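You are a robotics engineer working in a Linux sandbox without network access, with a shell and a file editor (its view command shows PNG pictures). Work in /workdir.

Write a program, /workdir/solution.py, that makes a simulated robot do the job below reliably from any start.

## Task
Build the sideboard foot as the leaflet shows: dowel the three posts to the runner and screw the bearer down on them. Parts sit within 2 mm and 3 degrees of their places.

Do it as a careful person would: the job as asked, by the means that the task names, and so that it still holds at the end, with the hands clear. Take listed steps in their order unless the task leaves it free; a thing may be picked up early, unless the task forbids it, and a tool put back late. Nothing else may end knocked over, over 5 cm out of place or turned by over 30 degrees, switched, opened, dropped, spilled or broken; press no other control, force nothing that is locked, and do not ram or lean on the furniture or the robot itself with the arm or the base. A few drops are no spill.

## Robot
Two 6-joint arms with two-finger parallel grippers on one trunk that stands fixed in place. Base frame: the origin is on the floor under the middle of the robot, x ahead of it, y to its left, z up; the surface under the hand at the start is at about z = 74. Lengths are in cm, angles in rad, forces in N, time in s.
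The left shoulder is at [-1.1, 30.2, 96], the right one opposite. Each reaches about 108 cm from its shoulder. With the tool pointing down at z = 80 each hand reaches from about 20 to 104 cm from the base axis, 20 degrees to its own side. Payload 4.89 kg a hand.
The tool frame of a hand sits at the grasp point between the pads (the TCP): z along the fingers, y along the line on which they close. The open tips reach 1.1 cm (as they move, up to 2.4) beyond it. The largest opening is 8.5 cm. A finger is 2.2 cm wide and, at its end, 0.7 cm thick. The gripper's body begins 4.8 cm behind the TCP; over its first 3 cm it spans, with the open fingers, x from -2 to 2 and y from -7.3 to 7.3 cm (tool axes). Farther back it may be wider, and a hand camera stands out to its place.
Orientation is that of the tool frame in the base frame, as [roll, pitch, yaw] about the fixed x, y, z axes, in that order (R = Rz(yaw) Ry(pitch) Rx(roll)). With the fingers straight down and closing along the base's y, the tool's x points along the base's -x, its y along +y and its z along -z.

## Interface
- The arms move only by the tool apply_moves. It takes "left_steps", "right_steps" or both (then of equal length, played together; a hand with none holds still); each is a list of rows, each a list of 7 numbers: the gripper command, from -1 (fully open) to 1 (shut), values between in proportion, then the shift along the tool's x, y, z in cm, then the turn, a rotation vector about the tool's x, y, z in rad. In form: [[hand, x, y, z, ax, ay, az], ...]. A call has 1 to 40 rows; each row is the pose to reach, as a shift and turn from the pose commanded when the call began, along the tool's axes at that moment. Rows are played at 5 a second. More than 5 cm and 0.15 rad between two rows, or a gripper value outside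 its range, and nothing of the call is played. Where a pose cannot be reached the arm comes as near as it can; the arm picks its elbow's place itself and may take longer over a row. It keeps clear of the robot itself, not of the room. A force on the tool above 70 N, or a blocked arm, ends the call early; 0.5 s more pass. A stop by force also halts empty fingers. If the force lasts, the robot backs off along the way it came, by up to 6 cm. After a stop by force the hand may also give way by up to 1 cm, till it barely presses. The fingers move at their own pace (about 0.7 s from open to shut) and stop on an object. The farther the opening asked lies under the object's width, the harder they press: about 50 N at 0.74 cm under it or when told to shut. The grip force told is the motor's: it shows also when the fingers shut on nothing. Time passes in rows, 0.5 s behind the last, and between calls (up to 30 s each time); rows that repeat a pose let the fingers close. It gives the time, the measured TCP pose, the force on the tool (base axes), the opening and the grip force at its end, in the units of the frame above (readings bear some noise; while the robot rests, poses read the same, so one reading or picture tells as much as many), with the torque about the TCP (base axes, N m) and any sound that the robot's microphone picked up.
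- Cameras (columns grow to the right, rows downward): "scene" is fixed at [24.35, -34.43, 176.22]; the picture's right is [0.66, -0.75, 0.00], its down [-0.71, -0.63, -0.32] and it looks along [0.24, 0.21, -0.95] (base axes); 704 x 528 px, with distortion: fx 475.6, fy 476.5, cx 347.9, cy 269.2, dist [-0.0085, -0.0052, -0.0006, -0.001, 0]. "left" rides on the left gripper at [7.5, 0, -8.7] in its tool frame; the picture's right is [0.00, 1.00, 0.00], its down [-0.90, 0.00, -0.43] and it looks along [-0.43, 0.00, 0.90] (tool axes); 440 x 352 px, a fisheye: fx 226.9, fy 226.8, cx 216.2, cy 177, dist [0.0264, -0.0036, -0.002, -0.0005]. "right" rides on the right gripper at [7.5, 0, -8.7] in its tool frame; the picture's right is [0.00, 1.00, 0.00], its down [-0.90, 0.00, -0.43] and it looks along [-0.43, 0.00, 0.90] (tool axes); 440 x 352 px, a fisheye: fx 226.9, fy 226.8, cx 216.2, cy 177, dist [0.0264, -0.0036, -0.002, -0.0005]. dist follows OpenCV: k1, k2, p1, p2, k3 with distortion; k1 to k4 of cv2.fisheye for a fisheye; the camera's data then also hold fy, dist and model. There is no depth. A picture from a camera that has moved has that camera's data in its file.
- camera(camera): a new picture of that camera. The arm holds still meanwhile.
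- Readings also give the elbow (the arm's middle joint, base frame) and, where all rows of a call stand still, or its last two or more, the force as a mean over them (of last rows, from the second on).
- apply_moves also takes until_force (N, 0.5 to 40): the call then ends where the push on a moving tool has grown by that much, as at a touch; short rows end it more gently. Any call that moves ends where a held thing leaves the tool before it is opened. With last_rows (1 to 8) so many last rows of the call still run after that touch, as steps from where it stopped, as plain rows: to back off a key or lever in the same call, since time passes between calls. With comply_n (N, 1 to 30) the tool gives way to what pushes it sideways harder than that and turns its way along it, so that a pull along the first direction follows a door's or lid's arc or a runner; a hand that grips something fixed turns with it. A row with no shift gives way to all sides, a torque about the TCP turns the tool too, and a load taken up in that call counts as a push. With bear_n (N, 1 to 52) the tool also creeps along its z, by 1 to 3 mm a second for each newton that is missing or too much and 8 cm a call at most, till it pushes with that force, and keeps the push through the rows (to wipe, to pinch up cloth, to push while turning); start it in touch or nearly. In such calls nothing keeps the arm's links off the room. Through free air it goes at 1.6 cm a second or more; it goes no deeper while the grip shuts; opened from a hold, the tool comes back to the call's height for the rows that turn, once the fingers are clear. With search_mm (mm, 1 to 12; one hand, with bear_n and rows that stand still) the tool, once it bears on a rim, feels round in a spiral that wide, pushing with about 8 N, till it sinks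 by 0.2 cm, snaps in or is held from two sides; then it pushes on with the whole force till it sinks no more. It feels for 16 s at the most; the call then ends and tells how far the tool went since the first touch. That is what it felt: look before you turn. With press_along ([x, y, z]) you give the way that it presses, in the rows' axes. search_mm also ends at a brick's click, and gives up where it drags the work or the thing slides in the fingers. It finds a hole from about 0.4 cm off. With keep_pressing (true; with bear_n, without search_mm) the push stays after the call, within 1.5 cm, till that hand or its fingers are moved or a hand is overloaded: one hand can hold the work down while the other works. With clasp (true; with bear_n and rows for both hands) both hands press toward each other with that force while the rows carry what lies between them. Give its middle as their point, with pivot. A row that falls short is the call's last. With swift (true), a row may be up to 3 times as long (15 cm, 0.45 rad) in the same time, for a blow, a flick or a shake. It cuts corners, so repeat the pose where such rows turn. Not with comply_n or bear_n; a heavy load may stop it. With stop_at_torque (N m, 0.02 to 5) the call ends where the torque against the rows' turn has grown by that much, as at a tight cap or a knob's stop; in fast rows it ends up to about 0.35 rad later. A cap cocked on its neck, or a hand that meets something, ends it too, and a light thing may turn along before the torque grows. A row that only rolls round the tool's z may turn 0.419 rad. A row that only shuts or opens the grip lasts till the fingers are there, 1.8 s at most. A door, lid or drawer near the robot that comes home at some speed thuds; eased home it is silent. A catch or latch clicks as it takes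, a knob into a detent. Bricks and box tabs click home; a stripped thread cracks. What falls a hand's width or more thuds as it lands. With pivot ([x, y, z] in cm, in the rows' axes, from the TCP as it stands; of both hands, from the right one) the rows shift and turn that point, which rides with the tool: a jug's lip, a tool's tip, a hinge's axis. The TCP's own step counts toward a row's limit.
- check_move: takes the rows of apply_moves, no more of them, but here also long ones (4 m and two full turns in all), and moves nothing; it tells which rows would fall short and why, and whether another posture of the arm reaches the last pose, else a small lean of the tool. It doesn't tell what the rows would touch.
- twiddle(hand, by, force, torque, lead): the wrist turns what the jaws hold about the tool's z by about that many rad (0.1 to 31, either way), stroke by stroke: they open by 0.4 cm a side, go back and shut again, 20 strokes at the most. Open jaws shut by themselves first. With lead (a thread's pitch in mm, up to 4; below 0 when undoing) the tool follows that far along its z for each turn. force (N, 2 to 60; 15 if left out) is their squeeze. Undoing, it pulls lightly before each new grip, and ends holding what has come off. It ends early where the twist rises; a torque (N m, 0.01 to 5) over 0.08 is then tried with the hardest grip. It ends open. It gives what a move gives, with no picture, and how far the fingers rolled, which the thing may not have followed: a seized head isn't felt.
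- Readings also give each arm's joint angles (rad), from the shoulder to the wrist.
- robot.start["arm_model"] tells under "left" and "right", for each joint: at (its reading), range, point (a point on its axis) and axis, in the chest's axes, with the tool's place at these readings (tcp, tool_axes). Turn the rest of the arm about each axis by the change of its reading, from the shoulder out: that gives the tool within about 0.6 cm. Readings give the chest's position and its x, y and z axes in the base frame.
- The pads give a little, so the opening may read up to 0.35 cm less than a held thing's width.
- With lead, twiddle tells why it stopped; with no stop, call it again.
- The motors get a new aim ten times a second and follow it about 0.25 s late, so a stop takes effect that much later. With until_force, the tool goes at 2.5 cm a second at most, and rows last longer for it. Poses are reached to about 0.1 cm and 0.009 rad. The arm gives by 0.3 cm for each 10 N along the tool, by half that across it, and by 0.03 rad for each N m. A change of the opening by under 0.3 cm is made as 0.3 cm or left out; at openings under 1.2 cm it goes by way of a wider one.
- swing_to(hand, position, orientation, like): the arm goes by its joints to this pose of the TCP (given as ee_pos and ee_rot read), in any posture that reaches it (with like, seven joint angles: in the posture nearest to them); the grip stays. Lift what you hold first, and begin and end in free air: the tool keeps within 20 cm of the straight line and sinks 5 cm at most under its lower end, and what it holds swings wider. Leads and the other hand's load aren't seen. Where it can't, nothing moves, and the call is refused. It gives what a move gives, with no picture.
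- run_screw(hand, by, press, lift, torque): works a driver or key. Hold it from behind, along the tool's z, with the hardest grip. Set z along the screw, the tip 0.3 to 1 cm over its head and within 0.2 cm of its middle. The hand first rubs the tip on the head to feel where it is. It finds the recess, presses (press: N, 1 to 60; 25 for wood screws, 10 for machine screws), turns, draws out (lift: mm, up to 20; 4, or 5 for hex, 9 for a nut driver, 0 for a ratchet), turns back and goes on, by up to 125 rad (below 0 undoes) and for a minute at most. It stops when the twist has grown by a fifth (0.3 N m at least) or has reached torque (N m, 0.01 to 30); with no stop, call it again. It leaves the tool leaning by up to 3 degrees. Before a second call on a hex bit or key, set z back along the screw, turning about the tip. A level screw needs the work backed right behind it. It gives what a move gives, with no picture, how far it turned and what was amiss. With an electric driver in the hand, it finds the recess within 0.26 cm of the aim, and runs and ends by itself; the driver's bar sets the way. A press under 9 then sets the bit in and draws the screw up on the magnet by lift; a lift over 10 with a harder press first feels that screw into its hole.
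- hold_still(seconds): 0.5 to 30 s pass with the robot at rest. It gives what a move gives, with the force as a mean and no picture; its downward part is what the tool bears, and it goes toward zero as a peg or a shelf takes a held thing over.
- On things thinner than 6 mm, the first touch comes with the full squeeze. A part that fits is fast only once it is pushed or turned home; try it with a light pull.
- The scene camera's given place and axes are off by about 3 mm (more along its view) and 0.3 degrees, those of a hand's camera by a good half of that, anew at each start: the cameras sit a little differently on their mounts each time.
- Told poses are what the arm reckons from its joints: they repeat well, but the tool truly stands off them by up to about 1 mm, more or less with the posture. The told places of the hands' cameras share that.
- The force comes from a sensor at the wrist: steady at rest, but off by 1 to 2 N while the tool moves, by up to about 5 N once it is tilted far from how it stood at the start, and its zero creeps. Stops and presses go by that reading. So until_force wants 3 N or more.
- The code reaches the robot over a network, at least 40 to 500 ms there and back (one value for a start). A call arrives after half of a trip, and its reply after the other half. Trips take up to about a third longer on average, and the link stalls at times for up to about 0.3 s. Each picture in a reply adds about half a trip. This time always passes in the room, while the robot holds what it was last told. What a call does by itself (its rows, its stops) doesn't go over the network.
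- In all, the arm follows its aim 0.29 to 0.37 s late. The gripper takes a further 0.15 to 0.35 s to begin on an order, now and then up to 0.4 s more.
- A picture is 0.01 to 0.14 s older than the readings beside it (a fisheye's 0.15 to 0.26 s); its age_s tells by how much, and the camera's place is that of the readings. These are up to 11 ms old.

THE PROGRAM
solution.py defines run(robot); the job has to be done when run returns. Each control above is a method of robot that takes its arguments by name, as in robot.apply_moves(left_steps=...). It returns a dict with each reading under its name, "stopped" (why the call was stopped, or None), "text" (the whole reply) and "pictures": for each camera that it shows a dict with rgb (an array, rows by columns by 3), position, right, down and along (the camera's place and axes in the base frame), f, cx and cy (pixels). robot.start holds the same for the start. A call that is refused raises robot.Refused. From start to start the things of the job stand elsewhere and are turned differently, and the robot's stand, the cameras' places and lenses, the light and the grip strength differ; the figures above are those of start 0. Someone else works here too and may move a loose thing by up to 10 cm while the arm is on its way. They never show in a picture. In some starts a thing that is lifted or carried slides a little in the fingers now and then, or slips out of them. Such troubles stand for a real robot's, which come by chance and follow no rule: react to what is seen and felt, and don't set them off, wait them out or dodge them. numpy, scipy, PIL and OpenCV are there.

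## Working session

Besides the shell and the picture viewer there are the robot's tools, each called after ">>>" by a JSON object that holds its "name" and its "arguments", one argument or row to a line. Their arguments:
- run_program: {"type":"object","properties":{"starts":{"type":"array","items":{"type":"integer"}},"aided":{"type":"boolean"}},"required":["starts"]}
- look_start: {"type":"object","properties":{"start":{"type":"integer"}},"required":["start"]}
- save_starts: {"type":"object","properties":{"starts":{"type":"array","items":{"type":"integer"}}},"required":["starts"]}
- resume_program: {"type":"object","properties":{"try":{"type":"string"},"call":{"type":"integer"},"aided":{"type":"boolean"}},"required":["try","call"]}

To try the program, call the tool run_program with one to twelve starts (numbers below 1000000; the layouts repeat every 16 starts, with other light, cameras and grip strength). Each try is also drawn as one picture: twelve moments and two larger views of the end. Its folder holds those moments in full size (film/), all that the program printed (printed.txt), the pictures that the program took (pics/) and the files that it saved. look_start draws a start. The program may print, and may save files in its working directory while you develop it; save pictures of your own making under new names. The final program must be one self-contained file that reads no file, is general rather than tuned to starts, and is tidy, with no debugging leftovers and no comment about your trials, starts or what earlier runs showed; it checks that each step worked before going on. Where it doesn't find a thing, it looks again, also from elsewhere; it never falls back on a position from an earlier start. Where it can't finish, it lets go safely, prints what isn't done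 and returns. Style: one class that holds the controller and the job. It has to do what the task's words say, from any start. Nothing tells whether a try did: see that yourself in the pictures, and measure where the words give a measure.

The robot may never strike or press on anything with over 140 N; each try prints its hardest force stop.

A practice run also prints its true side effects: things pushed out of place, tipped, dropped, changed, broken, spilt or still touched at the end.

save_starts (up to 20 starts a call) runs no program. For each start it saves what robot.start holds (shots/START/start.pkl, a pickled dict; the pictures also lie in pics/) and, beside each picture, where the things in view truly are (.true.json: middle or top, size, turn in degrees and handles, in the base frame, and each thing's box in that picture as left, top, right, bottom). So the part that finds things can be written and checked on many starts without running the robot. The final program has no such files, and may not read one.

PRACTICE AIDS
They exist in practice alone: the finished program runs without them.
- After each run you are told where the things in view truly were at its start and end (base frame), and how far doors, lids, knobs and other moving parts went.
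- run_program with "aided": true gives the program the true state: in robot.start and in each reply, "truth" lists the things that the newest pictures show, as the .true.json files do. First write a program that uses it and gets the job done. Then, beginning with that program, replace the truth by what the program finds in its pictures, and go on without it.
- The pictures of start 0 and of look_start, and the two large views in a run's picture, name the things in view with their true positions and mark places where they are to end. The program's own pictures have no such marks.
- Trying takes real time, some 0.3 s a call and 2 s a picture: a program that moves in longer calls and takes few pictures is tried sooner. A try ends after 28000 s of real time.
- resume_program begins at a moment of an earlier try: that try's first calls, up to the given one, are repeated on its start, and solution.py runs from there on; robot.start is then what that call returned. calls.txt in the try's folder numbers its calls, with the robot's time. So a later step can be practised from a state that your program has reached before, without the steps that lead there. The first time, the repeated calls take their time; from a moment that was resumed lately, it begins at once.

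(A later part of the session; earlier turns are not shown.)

>>> {"name": "run_program", "arguments": {
  "starts": [186,187,188,189,190,191,192,193,194,195,196,197]
}}

```text
start 186: the program ran to its end; ended at 867 s after 352 calls; force stops 1, the hardest at 70 N; side effects: none; picture: runs/056_start186/film.png
truly, at the start (base frame, cm): foot runner middle [47.8, -1.4, 75.3], turned -91.0 degrees; wide post middle [36.8, 26.7, 77.0], turned 151.0 degrees; narrow post middle [50.4, 25.3, 77.0], turned 122.0 degrees; wide post middle [59.4, 12.4, 77.0], turned 148.0 degrees; foot bearer middle [33.4, 0.6, 74.9], turned -114.0 degrees; wooden dowel middle [37.2, -20.9, 77.8], turned -91.0 degrees; wooden dowel middle [37.2, -23.9, 77.8], turned -91.0 degrees; wood screw middle [37.2, -27.0, 76.6], turned -91.0 degrees; wooden dowel middle [37.1, -29.9, 77.8], turned -91.0 degrees; wood screw middle [40.2, -21.0, 76.6], turned -91.0 degrees; wooden dowel middle [40.2, -24.0, 77.8], turned -91.0 degrees; wooden dowel middle [40.2, -27.0, 77.8], turned -91.0 degrees; wood screw middle [40.2, -30.0, 76.6], turned -91.0 degrees; cross screwdriver middle [62.6, -35.7, 84.1], turned -95.0 degrees; electric cross screwdriver middle [63.2, -27.4, 89.9], turned -95.0 degrees; way bar (green end pushed in: it drives in; red: o middle [62.8, -27.3, 84.8], slid to 0.5 (shut -0.5, open 0.5)
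truly, at the end (base frame, cm): foot runner middle [48.0, -1.3, 75.3], turned -92.0 degrees; wide post middle [47.7, -13.8, 79.6], turned -33.0 degrees; narrow post middle [48.0, -1.3, 79.6], turned 38.0 degrees; wide post middle [48.4, 11.2, 79.6], turned 137.0 degrees; foot bearer middle [48.0, -1.3, 83.5], turned -92.0 degrees; wood screw middle [47.7, -13.8, 82.2], turned -166.0 degrees; wood screw middle [48.0, -1.3, 82.2], turned -79.0 degrees; striped model door middle [47.2, 47.5, 79.5], turned -90.0 degrees; wide back panel middle [50.7, 47.5, 79.5], turned -90.0 degrees; striped model door middle [43.7, 47.5, 79.5], turned -90.0 degrees; narrow back panel middle [54.2, 47.5, 79.5], turned -90.0 degrees; narrow back panel middle [57.7, 47.5, 79.5], turned -90.0 degrees; wide back panel middle [61.2, 47.5, 79.5], turned -90.0 degrees; cross screwdriver middle [62.5, -35.7, 84.1], turned -95.0 degrees; panel holder middle [52.5, 47.5, 75.5], turned -90.0 degrees; electric cross screwdriver middle [63.4, -27.2, 89.9], turned -95.0 degrees
truly, parts that move: way bar (green end pushed in: it drives in; red: o slides from -5 (shut) to 5 (open) mm: 5 at the start, 5 to 5 on the way, 5 at the end; electric cross screwdriver shaft turns from 0 (shut) to 360 (open) degrees: -0 at the start, -15114.3 to 0.3 on the way, -15114.3 at the end
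The foot is built.

start 187: the program ran to its end; ended at 923 s after 364 calls; force stops 1, the hardest at 70 N; side effects: none; picture: runs/056_start187/film.png
truly, at the start (base frame, cm): foot runner middle [43.6, -7.1, 75.3], turned -89.0 degrees; wide post middle [28.9, 25.5, 77.0], turned -156.0 degrees; narrow post middle [47.4, 24.4, 77.0], turned 137.0 degrees; wide post middle [54.8, 14.4, 77.0], turned 164.0 degrees; foot bearer middle [27.5, -6.0, 74.9], turned -90.0 degrees; wooden dowel middle [30.9, -33.4, 77.8], turned -63.0 degrees; wooden dowel middle [32.3, -36.1, 77.8], turned -63.0 degrees; wood screw middle [33.7, -38.8, 76.6], turned -63.0 degrees; wooden dowel middle [34.9, -41.5, 77.8], turned -63.0 degrees; wood screw middle [33.7, -32.1, 76.6], turned -63.0 degrees; wooden dowel middle [34.9, -34.8, 77.8], turned -63.0 degrees; wooden dowel middle [36.3, -37.4, 77.8], turned -63.0 degrees; wood screw middle [37.7, -40.1, 76.6], turned -63.0 degrees; cross screwdriver middle [57.7, -38.6, 84.1], turned -90.0 degrees; electric cross screwdriver middle [57.6, -30.2, 89.9], turned -90.0 degrees; way bar (green end pushed in: it drives in; red: o middle [57.1, -30.2, 84.8], slid to 0.5 (shut -0.5, open 0.5)
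truly, at the end (base frame, cm): foot runner middle [43.7, -7.0, 75.3], turned -89.0 degrees; wide post middle [43.9, -19.5, 79.6], turned -62.0 degrees; narrow post middle [43.7, -7.0, 79.6], turned 172.0 degrees; wide post middle [43.6, 5.5, 79.6], turned 107.0 degrees; foot bearer middle [43.8, -7.0, 83.5], turned -89.0 degrees; striped model door middle [47.2, 47.5, 79.5], turned -90.0 degrees; wide back panel middle [50.7, 47.5, 79.5], turned -90.0 degrees; striped model door middle [43.7, 47.5, 79.5], turned -90.0 degrees; cross screwdriver middle [57.7, -38.6, 84.1], turned -90.0 degrees; narrow back panel middle [54.2, 47.5, 79.5], turned -90.0 degrees; narrow back panel middle [57.7, 47.5, 79.5], turned -90.0 degrees; electric cross screwdriver middle [57.5, -30.1, 89.9], turned -90.0 degrees; wide back panel middle [61.2, 47.5, 79.5], turned -90.0 degrees; panel holder middle [52.5, 47.5, 75.5], turned -90.0 degrees; way bar (green end pushed in: it drives in; red: o middle [57.1, -30.1, 84.8], slid to 0.5 (shut -0.5, open 0.5); tool block middle [57.7, -34.5, 77.5], turned -90.0 degrees
truly, parts that move: way bar (green end pushed in: it drives in; red: o slides from -5 (shut) to 5 (open) mm: 5 at the start, 5 to 5 on the way, 5 at the end; electric cross screwdriver shaft turns from 0 (shut) to 360 (open) degrees: -0 at the start, -15617 to -0 on the way, -15616.9 at the end
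The foot is built.

start 188: the program ran to its end; ended at 893 s after 346 calls; force stops 0; side effects: none; picture: runs/056_start188/film.png
truly, at the start (base frame, cm): foot runner middle [56.1, -17.6, 75.3], turned -100.0 degrees; wide post middle [46.5, 15.3, 77.0], turned -177.0 degrees; narrow post middle [54.4, 18.5, 77.0], turned 138.0 degrees; wide post middle [62.3, 11.7, 77.0], turned 175.0 degrees; foot bearer middle [41.4, -10.1, 74.9], turned -74.0 degrees; wooden dowel middle [44.9, -43.2, 77.8], turned -122.0 degrees; wooden dowel middle [43.3, -45.8, 77.8], turned -122.0 degrees; wood screw middle [41.7, -48.4, 76.6], turned -122.0 degrees; wooden dowel middle [40.1, -50.9, 77.8], turned -122.0 degrees; wood screw middle [47.4, -44.8, 76.6], turned -122.0 degrees; wooden dowel middle [45.8, -47.4, 77.8], turned -122.0 degrees; wooden dowel middle [44.2, -49.9, 77.8], turned -122.0 degrees; wood screw middle [42.7, -52.5, 76.6], turned -122.0 degrees; foot leaflet middle [82.4, -1.4, 87.3], turned -87.0 degrees; screw stand middle [43.7, -47.8, 75.9], turned -122.0 degrees; cross screwdriver middle [70.5, -46.7, 84.1], turned -85.0 degrees
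truly, at the end (base frame, cm): foot runner middle [56.0, -17.6, 75.3], turned -99.0 degrees; wide post middle [54.0, -29.9, 79.6], turned -100.0 degrees; narrow post middle [56.0, -17.6, 79.6], turned -24.0 degrees; wide post middle [58.1, -5.3, 79.6], turned -164.0 degrees; foot bearer middle [56.0, -17.6, 83.5], turned -100.0 degrees; striped model door middle [53.8, 37.5, 79.5], turned -90.0 degrees; striped model door middle [57.3, 37.5, 79.5], turned -90.0 degrees; electric cross screwdriver middle [69.6, -38.2, 89.9], turned -84.0 degrees; wide back panel middle [60.8, 37.5, 79.5], turned -90.0 degrees; cross screwdriver middle [70.5, -46.7, 84.1], turned -84.0 degrees; narrow back panel middle [64.3, 37.5, 79.5], turned -90.0 degrees; narrow back panel middle [67.8, 37.5, 79.5], turned -90.0 degrees; way bar (green end pushed in: it drives in; red: o middle [69.1, -38.3, 84.8], slid to 0.5 (shut -0.5, open 0.5); model drawer middle [60.0, 49.8, 75.9], turned -90.0 degrees; panel holder middle [62.5, 37.5, 75.5], turned -90.0 degrees; bottom board middle [47.0, 55.5, 74.6], turned 90.0 degrees
truly, parts that move: way bar (green end pushed in: it drives in; red: o slides from -5 (shut) to 5 (open) mm: 5 at the start, 5 to 5 on the way, 5 at the end; electric cross screwdriver shaft turns from 0 (shut) to 360 (open) degrees: -0 at the start, -15393.9 to 0.2 on the way, -15393.8 at the end
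The foot is built.

start 189: the program ran to its end; ended at 910 s after 368 calls; force stops 1, the hardest at 70 N; side effects: none; picture: runs/056_start189/film.png
truly, at the start (base frame, cm): foot runner middle [54.6, -14.4, 75.3], turned -72.0 degrees; wide post middle [40.3, 16.0, 77.0], turned 179.0 degrees; narrow post middle [47.9, 14.4, 77.0], turned 131.0 degrees; wide post middle [70.2, 13.4, 77.0], turned 154.0 degrees; foot bearer middle [38.9, -9.7, 74.9], turned -80.0 degrees; wooden dowel middle [32.7, -36.3, 77.8], turned -94.0 degrees; wooden dowel middle [32.5, -39.3, 77.8], turned -94.0 degrees; wood screw middle [32.3, -42.3, 76.6], turned -94.0 degrees; wooden dowel middle [32.0, -45.2, 77.8], turned -94.0 degrees; wood screw middle [35.7, -36.5, 76.6], turned -94.0 degrees; wooden dowel middle [35.4, -39.4, 77.8], turned -94.0 degrees; wooden dowel middle [35.2, -42.4, 77.8], turned -94.0 degrees; wood screw middle [35.1, -45.4, 76.6], turned -94.0 degrees; electric cross screwdriver middle [55.7, -42.8, 89.9], turned -65.0 degrees; way bar (green end pushed in: it drives in; red: o middle [55.3, -43.0, 84.8], slid to 0.5 (shut -0.5, open 0.5); cross screwdriver middle [59.3, -50.4, 84.1], turned -65.0 degrees
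truly, at the end (base frame, cm): foot runner middle [54.7, -14.6, 75.3], turned -72.0 degrees; wide post middle [50.8, -2.8, 79.6], turned 148.0 degrees; narrow post middle [54.7, -14.6, 79.6], turned -76.0 degrees; wide post middle [58.5, -26.5, 79.6], turned 25.0 degrees; foot bearer middle [54.7, -14.7, 83.5], turned -72.0 degrees; wood screw middle [50.8, -2.7, 82.2], turned 103.0 degrees; wood screw middle [54.6, -14.6, 82.2], turned -36.0 degrees; electric cross screwdriver middle [55.6, -43.1, 89.9], turned -64.0 degrees; cross screwdriver middle [59.2, -50.5, 84.1], turned -65.0 degrees; striped model door middle [48.7, 37.5, 79.5], turned -90.0 degrees; way bar (green end pushed in: it drives in; red: o middle [55.2, -43.3, 84.8], slid to 0.5 (shut -0.5, open 0.5); striped model door middle [52.2, 37.5, 79.5], turned -90.0 degrees; wide back panel middle [55.7, 37.5, 79.5], turned -90.0 degrees; narrow back panel middle [59.2, 37.5, 79.5], turned -90.0 degrees; narrow back panel middle [62.7, 37.5, 79.5], turned -90.0 degrees; electric cross screwdriver shaft middle [55.8, -42.9, 79.5], turned to -15684.9 degrees (shut 0.0, open 360.0)
truly, parts that move: way bar (green end pushed in: it drives in; red: o slides from -5 (shut) to 5 (open) mm: 5 at the start, 5 to 5 on the way, 5 at the end; electric cross screwdriver shaft turns from 0 (shut) to 360 (open) degrees: -0 at the start, -15684.9 to -0 on the way, -15684.9 at the end
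The foot is built.

start 190: the program ran to its end; ended at 984 s after 385 calls; force stops 0; side effects: none; picture: runs/056_start190/film.png
truly, at the start (base frame, cm): foot runner middle [44.9, -7.3, 75.3], turned -87.0 degrees; wide post middle [33.3, 26.1, 77.0], turned 147.0 degrees; narrow post middle [42.2, 17.1, 77.0], turned 136.0 degrees; wide post middle [57.2, 16.0, 77.0], turned 142.0 degrees; foot bearer middle [35.0, -11.4, 74.9], turned -93.0 degrees; wooden dowel middle [28.8, -34.3, 77.8], turned -67.0 degrees; wooden dowel middle [30.0, -37.1, 77.8], turned -67.0 degrees; wood screw middle [31.2, -39.8, 76.6], turned -67.0 degrees; wooden dowel middle [32.4, -42.6, 77.8], turned -67.0 degrees; wood screw middle [31.6, -33.1, 76.6], turned -67.0 degrees; wooden dowel middle [32.7, -35.9, 77.8], turned -67.0 degrees; wooden dowel middle [33.9, -38.6, 77.8], turned -67.0 degrees; wood screw middle [35.2, -41.4, 76.6], turned -67.0 degrees; cross screwdriver middle [55.8, -43.0, 84.1], turned -104.0 degrees; electric cross screwdriver middle [57.7, -34.9, 89.9], turned -104.0 degrees; way bar (green end pushed in: it drives in; red: o middle [57.3, -34.8, 84.8], slid to 0.5 (shut -0.5, open 0.5)
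truly, at the end (base frame, cm): foot runner middle [44.9, -7.1, 75.3], turned -87.0 degrees; wide post middle [45.5, -19.6, 79.6], turned 54.0 degrees; narrow post middle [44.9, -7.1, 79.6], turned 54.0 degrees; wide post middle [44.2, 5.4, 79.6], turned 123.0 degrees; foot bearer middle [44.9, -7.2, 83.5], turned -87.0 degrees; wood screw middle [45.5, -19.6, 82.2], turned 126.0 degrees; cross screwdriver middle [55.8, -43.0, 84.1], turned -104.0 degrees; electric cross screwdriver middle [57.8, -34.7, 89.9], turned -104.0 degrees; striped model door middle [47.2, 47.5, 79.5], turned -90.0 degrees; wide back panel middle [50.7, 47.5, 79.5], turned -90.0 degrees; striped model door middle [43.7, 47.5, 79.5], turned -90.0 degrees; narrow back panel middle [54.2, 47.5, 79.5], turned -90.0 degrees; narrow back panel middle [57.7, 47.5, 79.5], turned -90.0 degrees; wide back panel middle [61.2, 47.5, 79.5], turned -90.0 degrees; way bar (green end pushed in: it drives in; red: o middle [57.3, -34.6, 84.8], slid to 0.5 (shut -0.5, open 0.5); panel holder middle [52.5, 47.5, 75.5], turned -90.0 degrees
truly, parts that move: way bar (green end pushed in: it drives in; red: o slides from -5 (shut) to 5 (open) mm: 5 at the start, 5 to 5 on the way, 5 at the end; electric cross screwdriver shaft turns from 0 (shut) to 360 (open) degrees: -0 at the start, -15487.8 to -0 on the way, -15487.8 at the end
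The foot is built.

start 191: the program ran to its end; ended at 822 s after 345 calls; force stops 0; side effects: none; picture: runs/056_start191/film.png
truly, at the start (base frame, cm): foot runner middle [50.9, -6.4, 75.3], turned -92.0 degrees; wide post middle [36.6, 23.7, 77.0], turned -170.0 degrees; narrow post middle [53.4, 26.3, 77.0], turned 168.0 degrees; wide post middle [59.9, 17.5, 77.0], turned 153.0 degrees; foot bearer middle [32.3, -4.8, 74.9], turned -108.0 degrees; wooden dowel middle [32.3, -27.3, 77.8], turned -74.0 degrees; wooden dowel middle [33.1, -30.2, 77.8], turned -74.0 degrees; wood screw middle [34.0, -33.1, 76.6], turned -74.0 degrees; wooden dowel middle [34.8, -35.9, 77.8], turned -74.0 degrees; wood screw middle [35.2, -26.4, 76.6], turned -74.0 degrees; wooden dowel middle [36.0, -29.3, 77.8], turned -74.0 degrees; wooden dowel middle [36.9, -32.2, 77.8], turned -74.0 degrees; wood screw middle [37.7, -35.1, 76.6], turned -74.0 degrees; electric cross screwdriver middle [54.2, -35.1, 89.9], turned -80.0 degrees; cross screwdriver middle [55.8, -43.3, 84.1], turned -80.0 degrees; way bar (green end pushed in: it drives in; red: o middle [53.7, -35.2, 84.8], slid to 0.5 (shut -0.5, open 0.5)
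truly, at the end (base frame, cm): foot runner middle [50.9, -6.5, 75.3], turned -91.0 degrees; wide post middle [50.7, -19.0, 79.6], turned -37.0 degrees; narrow post middle [50.9, -6.5, 79.6], turned 144.0 degrees; wide post middle [51.1, 6.0, 79.6], turned 150.0 degrees; foot bearer middle [50.9, -6.5, 83.5], turned -91.0 degrees; cross screwdriver middle [55.7, -43.3, 84.1], turned -79.0 degrees; electric cross screwdriver middle [54.1, -34.9, 89.9], turned -80.0 degrees; striped model door middle [47.2, 47.5, 79.5], turned -90.0 degrees; wide back panel middle [50.7, 47.5, 79.5], turned -90.0 degrees; narrow back panel middle [54.2, 47.5, 79.5], turned -90.0 degrees; narrow back panel middle [57.7, 47.5, 79.5], turned -90.0 degrees; wide back panel middle [61.2, 47.5, 79.5], turned -90.0 degrees; way bar (green end pushed in: it drives in; red: o middle [53.6, -35.1, 84.8], slid to 0.5 (shut -0.5, open 0.5); panel holder middle [52.5, 47.5, 75.5], turned -90.0 degrees; electric cross screwdriver shaft middle [54.1, -35.0, 79.5], turned to -14901.7 degrees (shut 0.0, open 360.0); tool block middle [54.9, -39.2, 77.5], turned -79.0 degrees
truly, parts that move: way bar (green end pushed in: it drives in; red: o slides from -5 (shut) to 5 (open) mm: 5 at the start, 5 to 5 on the way, 5 at the end; electric cross screwdriver shaft turns from 0 (shut) to 360 (open) degrees: -0 at the start, -14901.7 to -0 on the way, -14901.7 at the end
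The foot is built.

start 192: the program ran to its end; ended at 840 s after 353 calls; force stops 0; side effects: none; picture: runs/056_start192/film.png
truly, at the start (base frame, cm): foot runner middle [54.1, -9.4, 75.3], turned -82.0 degrees; wide post middle [39.3, 14.7, 77.0], turned -159.0 degrees; narrow post middle [60.5, 13.6, 77.0], turned 122.0 degrees; wide post middle [70.4, 13.9, 77.0], turned -167.0 degrees; foot bearer middle [40.1, -17.4, 74.9], turned -81.0 degrees; wooden dowel middle [45.6, -37.5, 77.8], turned -99.0 degrees; wooden dowel middle [45.2, -40.4, 77.8], turned -99.0 degrees; wood screw middle [44.7, -43.4, 76.6], turned -99.0 degrees; wooden dowel middle [44.1, -46.3, 77.8], turned -99.0 degrees; wooden dowel middle [48.1, -40.9, 77.8], turned -99.0 degrees; wooden dowel middle [47.6, -43.9, 77.8], turned -99.0 degrees; screw stand middle [46.4, -42.1, 75.9], turned -99.0 degrees; cross screwdriver middle [66.6, -34.5, 84.1], turned -115.0 degrees; electric cross screwdriver middle [70.0, -26.8, 89.9], turned -115.0 degrees; way bar (green end pushed in: it drives in; red: o middle [69.6, -26.6, 84.8], slid to 0.5 (shut -0.5, open 0.5); tool block middle [68.3, -30.7, 77.5], turned -115.0 degrees
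truly, at the end (base frame, cm): foot runner middle [53.8, -9.4, 75.3], turned -81.0 degrees; wide post middle [51.8, 2.9, 79.6], turned 153.0 degrees; narrow post middle [53.8, -9.4, 79.6], turned 170.0 degrees; wide post middle [55.7, -21.8, 79.6], turned 21.0 degrees; foot bearer middle [53.8, -9.4, 83.5], turned -81.0 degrees; wood screw middle [51.8, 2.9, 82.2], turned 177.0 degrees; striped model door middle [53.7, 42.5, 79.5], turned -90.0 degrees; striped model door middle [57.2, 42.5, 79.5], turned -90.0 degrees; wide back panel middle [60.7, 42.5, 79.5], turned -90.0 degrees; narrow back panel middle [64.2, 42.5, 79.5], turned -90.0 degrees; cross screwdriver middle [66.5, -34.4, 84.1], turned -115.0 degrees; narrow back panel middle [67.7, 42.5, 79.5], turned -90.0 degrees; panel holder middle [62.5, 42.5, 75.5], turned -90.0 degrees; wide back panel middle [71.2, 42.5, 79.5], turned -90.0 degrees; model drawer middle [60.0, 54.8, 75.9], turned -90.0 degrees; screw stand middle [46.4, -42.2, 75.9], turned -99.0 degrees
truly, parts that move: way bar (green end pushed in: it drives in; red: o slides from -5 (shut) to 5 (open) mm: 5 at the start, 5 to 5 on the way, 5 at the end; electric cross screwdriver shaft turns from 0 (shut) to 360 (open) degrees: -0 at the start, -15463.5 to -0 on the way, -15463.5 at the end
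The foot is built.

start 193: the program ran to its end; ended at 1068 s after 382 calls; force stops 1, the hardest at 70 N; side effects: none; picture: runs/056_start193/film.png
truly, at the start (base frame, cm): foot runner middle [52.6, -7.9, 75.3], turned -74.0 degrees; wide post middle [51.7, 26.5, 77.0], turned 177.0 degrees; narrow post middle [38.1, 18.8, 77.0], turned 166.0 degrees; wide post middle [59.7, 20.8, 77.0], turned -172.0 degrees; foot bearer middle [39.7, -5.2, 74.9], turned -93.0 degrees; wooden dowel middle [34.3, -30.1, 77.8], turned -97.0 degrees; wooden dowel middle [33.9, -33.1, 77.8], turned -97.0 degrees; wood screw middle [33.6, -36.1, 76.6], turned -97.0 degrees; wooden dowel middle [33.2, -39.0, 77.8], turned -97.0 degrees; wood screw middle [37.3, -30.5, 76.6], turned -97.0 degrees; wooden dowel middle [36.9, -33.4, 77.8], turned -97.0 degrees; wooden dowel middle [36.5, -36.4, 77.8], turned -97.0 degrees; wood screw middle [36.2, -39.4, 76.6], turned -97.0 degrees; electric cross screwdriver middle [58.3, -37.5, 89.9], turned -127.0 degrees; cross screwdriver middle [53.3, -44.2, 84.1], turned -127.0 degrees; foot leaflet middle [83.6, -6.6, 87.3], turned -94.0 degrees
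truly, at the end (base frame, cm): foot runner middle [52.5, -7.9, 75.3], turned -74.0 degrees; wide post middle [55.9, -19.9, 79.6], turned -75.0 degrees; narrow post middle [52.5, -7.9, 79.6], turned -176.0 degrees; wide post middle [49.2, 4.2, 79.6], turned 122.0 degrees; foot bearer middle [52.4, -7.9, 83.5], turned -74.0 degrees; wood screw middle [33.5, -36.1, 76.6], turned 140.0 degrees; wood screw middle [55.9, -19.9, 82.2], turned -18.0 degrees; wood screw middle [36.1, -39.3, 76.6], turned -97.0 degrees; cross screwdriver middle [53.3, -44.2, 84.1], turned -127.0 degrees; electric cross screwdriver middle [58.4, -37.4, 89.9], turned -127.0 degrees; striped model door middle [48.7, 42.5, 79.5], turned -90.0 degrees; striped model door middle [52.2, 42.5, 79.5], turned -90.0 degrees; wide back panel middle [55.7, 42.5, 79.5], turned -90.0 degrees; narrow back panel middle [59.2, 42.5, 79.5], turned -90.0 degrees; way bar (green end pushed in: it drives in; red: o middle [58.0, -37.1, 84.8], slid to 0.5 (shut -0.5, open 0.5); narrow back panel middle [62.7, 42.5, 79.5], turned -90.0 degrees
truly, parts that move: way bar (green end pushed in: it drives in; red: o slides from -5 (shut) to 5 (open) mm: 5 at the start, 5 to 5 on the way, 5 at the end; electric cross screwdriver shaft turns from 0 (shut) to 360 (open) degrees: -0 at the start, -19841.6 to -0 on the way, -19841.6 at the end
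Stopped: the screw does not go home. Not done: drive the left screw; drive the middle screw; put the driver back; check the foot.

start 194: the program ran to its end; ended at 988 s after 354 calls; force stops 0; side effects: none; picture: runs/056_start194/film.png
truly, at the start (base frame, cm): foot runner middle [54.4, -9.3, 75.3], turned -78.0 degrees; wide post middle [42.5, 16.7, 77.0], turned 173.0 degrees; narrow post middle [36.2, 13.7, 77.0], turned 161.0 degrees; wide post middle [57.2, 14.2, 77.0], turned 144.0 degrees; foot bearer middle [41.0, -8.0, 74.9], turned -79.0 degrees; wooden dowel middle [40.4, -34.2, 77.8], turned -126.0 degrees; wooden dowel middle [38.7, -36.7, 77.8], turned -126.0 degrees; wood screw middle [36.9, -39.1, 76.6], turned -126.0 degrees; wooden dowel middle [35.1, -41.5, 77.8], turned -126.0 degrees; wooden dowel middle [41.1, -38.4, 77.8], turned -126.0 degrees; wooden dowel middle [39.3, -40.9, 77.8], turned -126.0 degrees; wood screw middle [37.6, -43.3, 76.6], turned -126.0 degrees; cross screwdriver middle [57.4, -43.4, 84.1], turned -124.0 degrees; electric cross screwdriver middle [62.0, -36.4, 89.9], turned -124.0 degrees; screw stand middle [39.0, -38.8, 75.9], turned -126.0 degrees; way bar (green end pushed in: it drives in; red: o middle [61.6, -36.2, 84.8], slid to 0.5 (shut -0.5, open 0.5)
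truly, at the end (base frame, cm): foot runner middle [54.0, -9.1, 75.3], turned -78.0 degrees; wide post middle [56.7, -21.3, 79.6], turned -3.0 degrees; narrow post middle [54.0, -9.1, 79.6], turned -161.0 degrees; wide post middle [51.4, 3.1, 79.6], turned 168.0 degrees; foot bearer middle [54.0, -9.1, 83.5], turned -78.0 degrees; wood screw middle [51.4, 3.1, 82.2], turned -137.0 degrees; cross screwdriver middle [57.3, -43.6, 84.1], turned -124.0 degrees; electric cross screwdriver middle [61.6, -36.7, 89.9], turned -125.0 degrees; striped model door middle [48.7, 42.5, 79.5], turned -90.0 degrees; striped model door middle [52.2, 42.5, 79.5], turned -90.0 degrees; wide back panel middle [55.7, 42.5, 79.5], turned -90.0 degrees; narrow back panel middle [59.2, 42.5, 79.5], turned -90.0 degrees; narrow back panel middle [62.7, 42.5, 79.5], turned -90.0 degrees; way bar (green end pushed in: it drives in; red: o middle [61.3, -36.4, 84.8], slid to 0.5 (shut -0.5, open 0.5); panel holder middle [57.5, 42.5, 75.5], turned -90.0 degrees; wide back panel middle [66.2, 42.5, 79.5], turned -90.0 degrees
truly, parts that move: way bar (green end pushed in: it drives in; red: o slides from -5 (shut) to 5 (open) mm: 5 at the start, 5 to 5 on the way, 5 at the end; electric cross screwdriver shaft turns from 0 (shut) to 360 (open) degrees: -0 at the start, -15228.9 to -0 on the way, -15228.8 at the end
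The foot is built.

start 195: the program ran to its end; ended at 936 s after 397 calls; force stops 1, the hardest at 70 N; side effects: none; picture: runs/056_start195/film.png
truly, at the start (base frame, cm): foot runner middle [43.1, -3.6, 75.3], turned -92.0 degrees; wide post middle [33.5, 26.8, 77.0], turned 158.0 degrees; narrow post middle [53.0, 19.1, 77.0], turned 120.0 degrees; wide post middle [52.3, 28.2, 77.0], turned 158.0 degrees; foot bearer middle [31.3, -10.3, 74.9], turned -78.0 degrees; wooden dowel middle [32.3, -31.8, 77.8], turned -72.0 degrees; wooden dowel middle [33.2, -34.7, 77.8], turned -72.0 degrees; wood screw middle [34.2, -37.5, 76.6], turned -72.0 degrees; wooden dowel middle [35.1, -40.4, 77.8], turned -72.0 degrees; wood screw middle [35.1, -30.9, 76.6], turned -72.0 degrees; wooden dowel middle [36.0, -33.7, 77.8], turned -72.0 degrees; wooden dowel middle [37.0, -36.6, 77.8], turned -72.0 degrees; wood screw middle [38.0, -39.4, 76.6], turned -72.0 degrees; cross screwdriver middle [49.2, -45.2, 84.1], turned -83.0 degrees; electric cross screwdriver middle [48.0, -36.9, 89.9], turned -83.0 degrees; way bar (green end pushed in: it drives in; red: o middle [47.5, -36.9, 84.8], slid to 0.5 (shut -0.5, open 0.5)
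truly, at the end (base frame, cm): foot runner middle [43.0, -3.4, 75.3], turned -91.0 degrees; wide post middle [43.3, 9.1, 79.6], turned 109.0 degrees; narrow post middle [43.0, -3.4, 79.6], turned 163.0 degrees; wide post middle [42.8, -15.9, 79.6], turned -25.0 degrees; foot bearer middle [43.0, -3.4, 83.5], turned -91.0 degrees; cross screwdriver middle [49.1, -45.3, 84.1], turned -82.0 degrees; electric cross screwdriver middle [48.3, -36.9, 89.9], turned -83.0 degrees; striped model door middle [47.2, 47.5, 79.5], turned -90.0 degrees; wide back panel middle [50.7, 47.5, 79.5], turned -90.0 degrees; striped model door middle [43.7, 47.5, 79.5], turned -90.0 degrees; narrow back panel middle [54.2, 47.5, 79.5], turned -90.0 degrees; narrow back panel middle [57.7, 47.5, 79.5], turned -90.0 degrees; way bar (green end pushed in: it drives in; red: o middle [47.7, -37.0, 84.9], slid to 0.5 (shut -0.5, open 0.5); wide back panel middle [61.2, 47.5, 79.5], turned -90.0 degrees; panel holder middle [52.5, 47.5, 75.5], turned -90.0 degrees; electric cross screwdriver shaft middle [48.1, -37.0, 79.5], turned to -15182.1 degrees (shut 0.0, open 360.0)
truly, parts that move: way bar (green end pushed in: it drives in; red: o slides from -5 (shut) to 5 (open) mm: 5 at the start, 5 to 5 on the way, 5 at the end; electric cross screwdriver shaft turns from 0 (shut) to 360 (open) degrees: -0 at the start, -15182.1 to 0.3 on the way, -15182.1 at the end
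The foot is built.

start 196: the program ran to its end; ended at 894 s after 360 calls; force stops 2, the hardest at 70 N; side effects: none; picture: runs/056_start196/film.png
truly, at the start (base frame, cm): foot runner middle [46.2, -6.7, 75.3], turned -103.0 degrees; wide post middle [40.2, 26.0, 77.0], turned 147.0 degrees; narrow post middle [30.0, 14.4, 77.0], turned 133.0 degrees; wide post middle [62.8, 15.2, 77.0], turned 167.0 degrees; foot bearer middle [27.5, -17.3, 74.9], turned -92.0 degrees; wooden dowel middle [39.5, -32.5, 77.8], turned -62.0 degrees; wooden dowel middle [40.9, -35.2, 77.8], turned -62.0 degrees; wood screw middle [42.4, -37.8, 76.6], turned -62.0 degrees; wooden dowel middle [43.7, -40.5, 77.8], turned -62.0 degrees; wood screw middle [42.2, -31.1, 76.6], turned -62.0 degrees; wooden dowel middle [43.6, -33.8, 77.8], turned -62.0 degrees; wooden dowel middle [45.0, -36.4, 77.8], turned -62.0 degrees; wood screw middle [46.4, -39.1, 76.6], turned -62.0 degrees; cross screwdriver middle [61.1, -33.7, 84.1], turned -101.0 degrees; electric cross screwdriver middle [62.5, -25.4, 89.9], turned -101.0 degrees; way bar (green end pushed in: it drives in; red: o middle [62.1, -25.4, 84.8], slid to 0.5 (shut -0.5, open 0.5)
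truly, at the end (base frame, cm): foot runner middle [46.2, -6.8, 75.3], turned -103.0 degrees; wide post middle [43.5, -18.9, 79.6], turned -8.0 degrees; narrow post middle [46.2, -6.8, 79.6], turned -150.0 degrees; wide post middle [49.0, 5.4, 79.6], turned 137.0 degrees; foot bearer middle [46.2, -6.8, 83.5], turned -103.0 degrees; striped model door middle [47.2, 42.5, 79.5], turned -90.0 degrees; wide back panel middle [50.7, 42.5, 79.5], turned -90.0 degrees; striped model door middle [43.7, 42.5, 79.5], turned -90.0 degrees; narrow back panel middle [54.2, 42.5, 79.5], turned -90.0 degrees; narrow back panel middle [57.7, 42.5, 79.5], turned -90.0 degrees; wide back panel middle [61.2, 42.5, 79.5], turned -90.0 degrees; panel holder middle [52.5, 42.5, 75.5], turned -90.0 degrees; cross screwdriver middle [61.0, -33.7, 84.1], turned -100.0 degrees; electric cross screwdriver middle [62.5, -25.5, 89.9], turned -100.0 degrees; way bar (green end pushed in: it drives in; red: o middle [62.0, -25.4, 84.8], slid to 0.5 (shut -0.5, open 0.5); bottom board middle [37.0, 60.5, 74.6], turned 90.0 degrees
truly, parts that move: way bar (green end pushed in: it drives in; red: o slides from -5 (shut) to 5 (open) mm: 5 at the start, 5 to 5 on the way, 5 at the end; electric cross screwdriver shaft turns from 0 (shut) to 360 (open) degrees: -0 at the start, -15776.7 to -0 on the way, -15776.7 at the end
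The foot is built.

start 197: the program ran to its end; ended at 948 s after 383 calls; force stops 0; side effects: none; picture: runs/056_start197/film.png
truly, at the start (base frame, cm): foot runner middle [49.8, -6.0, 75.3], turned -94.0 degrees; wide post middle [42.8, 24.5, 77.0], turned 179.0 degrees; narrow post middle [56.9, 23.7, 77.0], turned -178.0 degrees; wide post middle [67.6, 11.7, 77.0], turned 158.0 degrees; foot bearer middle [37.3, -2.6, 74.9], turned -79.0 degrees; wooden dowel middle [33.8, -32.1, 77.8], turned -85.0 degrees; wooden dowel middle [34.1, -35.1, 77.8], turned -85.0 degrees; wood screw middle [34.4, -38.1, 76.6], turned -85.0 degrees; wooden dowel middle [34.6, -41.1, 77.8], turned -85.0 degrees; wood screw middle [36.9, -31.9, 76.6], turned -85.0 degrees; wooden dowel middle [37.1, -34.9, 77.8], turned -85.0 degrees; wooden dowel middle [37.3, -37.8, 77.8], turned -85.0 degrees; wood screw middle [37.6, -40.8, 76.6], turned -85.0 degrees; electric cross screwdriver middle [53.7, -36.7, 89.9], turned -114.0 degrees; cross screwdriver middle [50.3, -44.4, 84.1], turned -114.0 degrees; way bar (green end pushed in: it drives in; red: o middle [53.3, -36.5, 84.8], slid to 0.5 (shut -0.5, open 0.5)
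truly, at the end (base frame, cm): foot runner middle [49.2, -6.0, 75.3], turned -94.0 degrees; wide post middle [48.3, -18.5, 79.6], turned 136.0 degrees; narrow post middle [49.2, -6.0, 79.6], turned 37.0 degrees; wide post middle [50.1, 6.5, 79.6], turned 115.0 degrees; foot bearer middle [49.2, -6.0, 83.5], turned -94.0 degrees; cross screwdriver middle [50.3, -44.4, 84.1], turned -114.0 degrees; electric cross screwdriver middle [53.9, -36.6, 89.9], turned -114.0 degrees; striped model door middle [52.2, 42.5, 79.5], turned -90.0 degrees; wide back panel middle [55.7, 42.5, 79.5], turned -90.0 degrees; narrow back panel middle [59.2, 42.5, 79.5], turned -90.0 degrees; way bar (green end pushed in: it drives in; red: o middle [53.4, -36.5, 84.8], slid to 0.5 (shut -0.5, open 0.5); narrow back panel middle [62.7, 42.5, 79.5], turned -90.0 degrees; panel holder middle [57.5, 42.5, 75.5], turned -90.0 degrees; wide back panel middle [66.2, 42.5, 79.5], turned -90.0 degrees; electric cross screwdriver shaft middle [53.8, -36.8, 79.5], turned to -15205.6 degrees (shut 0.0, open 360.0); tool block middle [52.0, -40.7, 77.5], turned -114.0 degrees
truly, parts that move: way bar (green end pushed in: it drives in; red: o slides from -5 (shut) to 5 (open) mm: 5 at the start, 5 to 5 on the way, 5 at the end; electric cross screwdriver shaft turns from 0 (shut) to 360 (open) degrees: -0 at the start, -15205.6 to -0 on the way, -15205.6 at the end
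The foot is built.
```

```bash
cd /workdir && cmp solution.py dev/final_056.py && echo same && ls runs/056_start193 runs/056_start193/pics | head -150 && cat runs/056_start193/printed.txt
```

```text
same
runs/056_start193:
calls.txt
film
film.png
pics
printed.txt
solution.py

runs/056_start193/pics:
000_left.json
000_left.png
000_right.json
000_right.png
000_scene.json
000_scene.png
003_left.json
003_left.png
004_right.json
004_right.png
007_left.json
007_left.png
008_right.json
008_right.png
010_left.json
010_left.png
011_right.json
011_right.png
015_left.json
015_left.png
018_left.json
018_left.png
021_left.json
021_left.png
023_left.json
023_left.png
026_left.json
026_left.png
029_left.json
029_left.png
031_left.json
031_left.png
034_left.json
034_left.png
038_right.json
038_right.png
040_right.json
040_right.png
043_right.json
043_right.png
045_right.json
045_right.png
048_right.json
048_right.png
051_right.json
051_right.png
053_right.json
053_right.png
055_right.json
055_right.png
059_right.json
059_right.png
068_right.json
068_right.png
085_right.json
085_right.png
093_right.json
093_right.png
111_left.json
111_left.png
119_left.json
119_left.png
120_left.json
120_left.png
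125_left.json
125_left.png
139_right.json
139_right.png
147_right.json
147_right.png
164_left.json
164_left.png
170_left.json
170_left.png
171_left.json
171_left.png
175_left.json
175_left.png
188_right.json
188_right.png
196_right.json
196_right.png
211_right.json
211_right.png
220_right.json
220_right.png
239_left.json
239_left.png
245_left.json
245_left.png
246_left.json
246_left.png
251_left.json
251_left.png
262_left.json
262_left.png
265_left.json
265_left.png
270_left.json
270_left.png
280_left.json
280_left.png
282_left.json
282_left.png
286_left.json
286_left.png
297_left.json
297_left.png
299_left.json
299_left.png
303_left.json
303_left.png
312_left.json
312_left.png
314_left.json
314_left.png
318_left.json
318_left.png
327_left.json
327_left.png
330_right.json
330_right.png
332_right.json
332_right.png
337_right.json
337_right.png
340_right.json
340_right.png
353_right.json
353_right.png
355_right.json
355_right.png
360_right.json
360_right.png
363_right.json
363_right.png
365_right.json
365_right.png
375_right.json
375_right.png
377_right.json
Stopped: the screw does not go home. Not done: drive the left screw; drive the middle screw; put the driver back; check the foot.
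```

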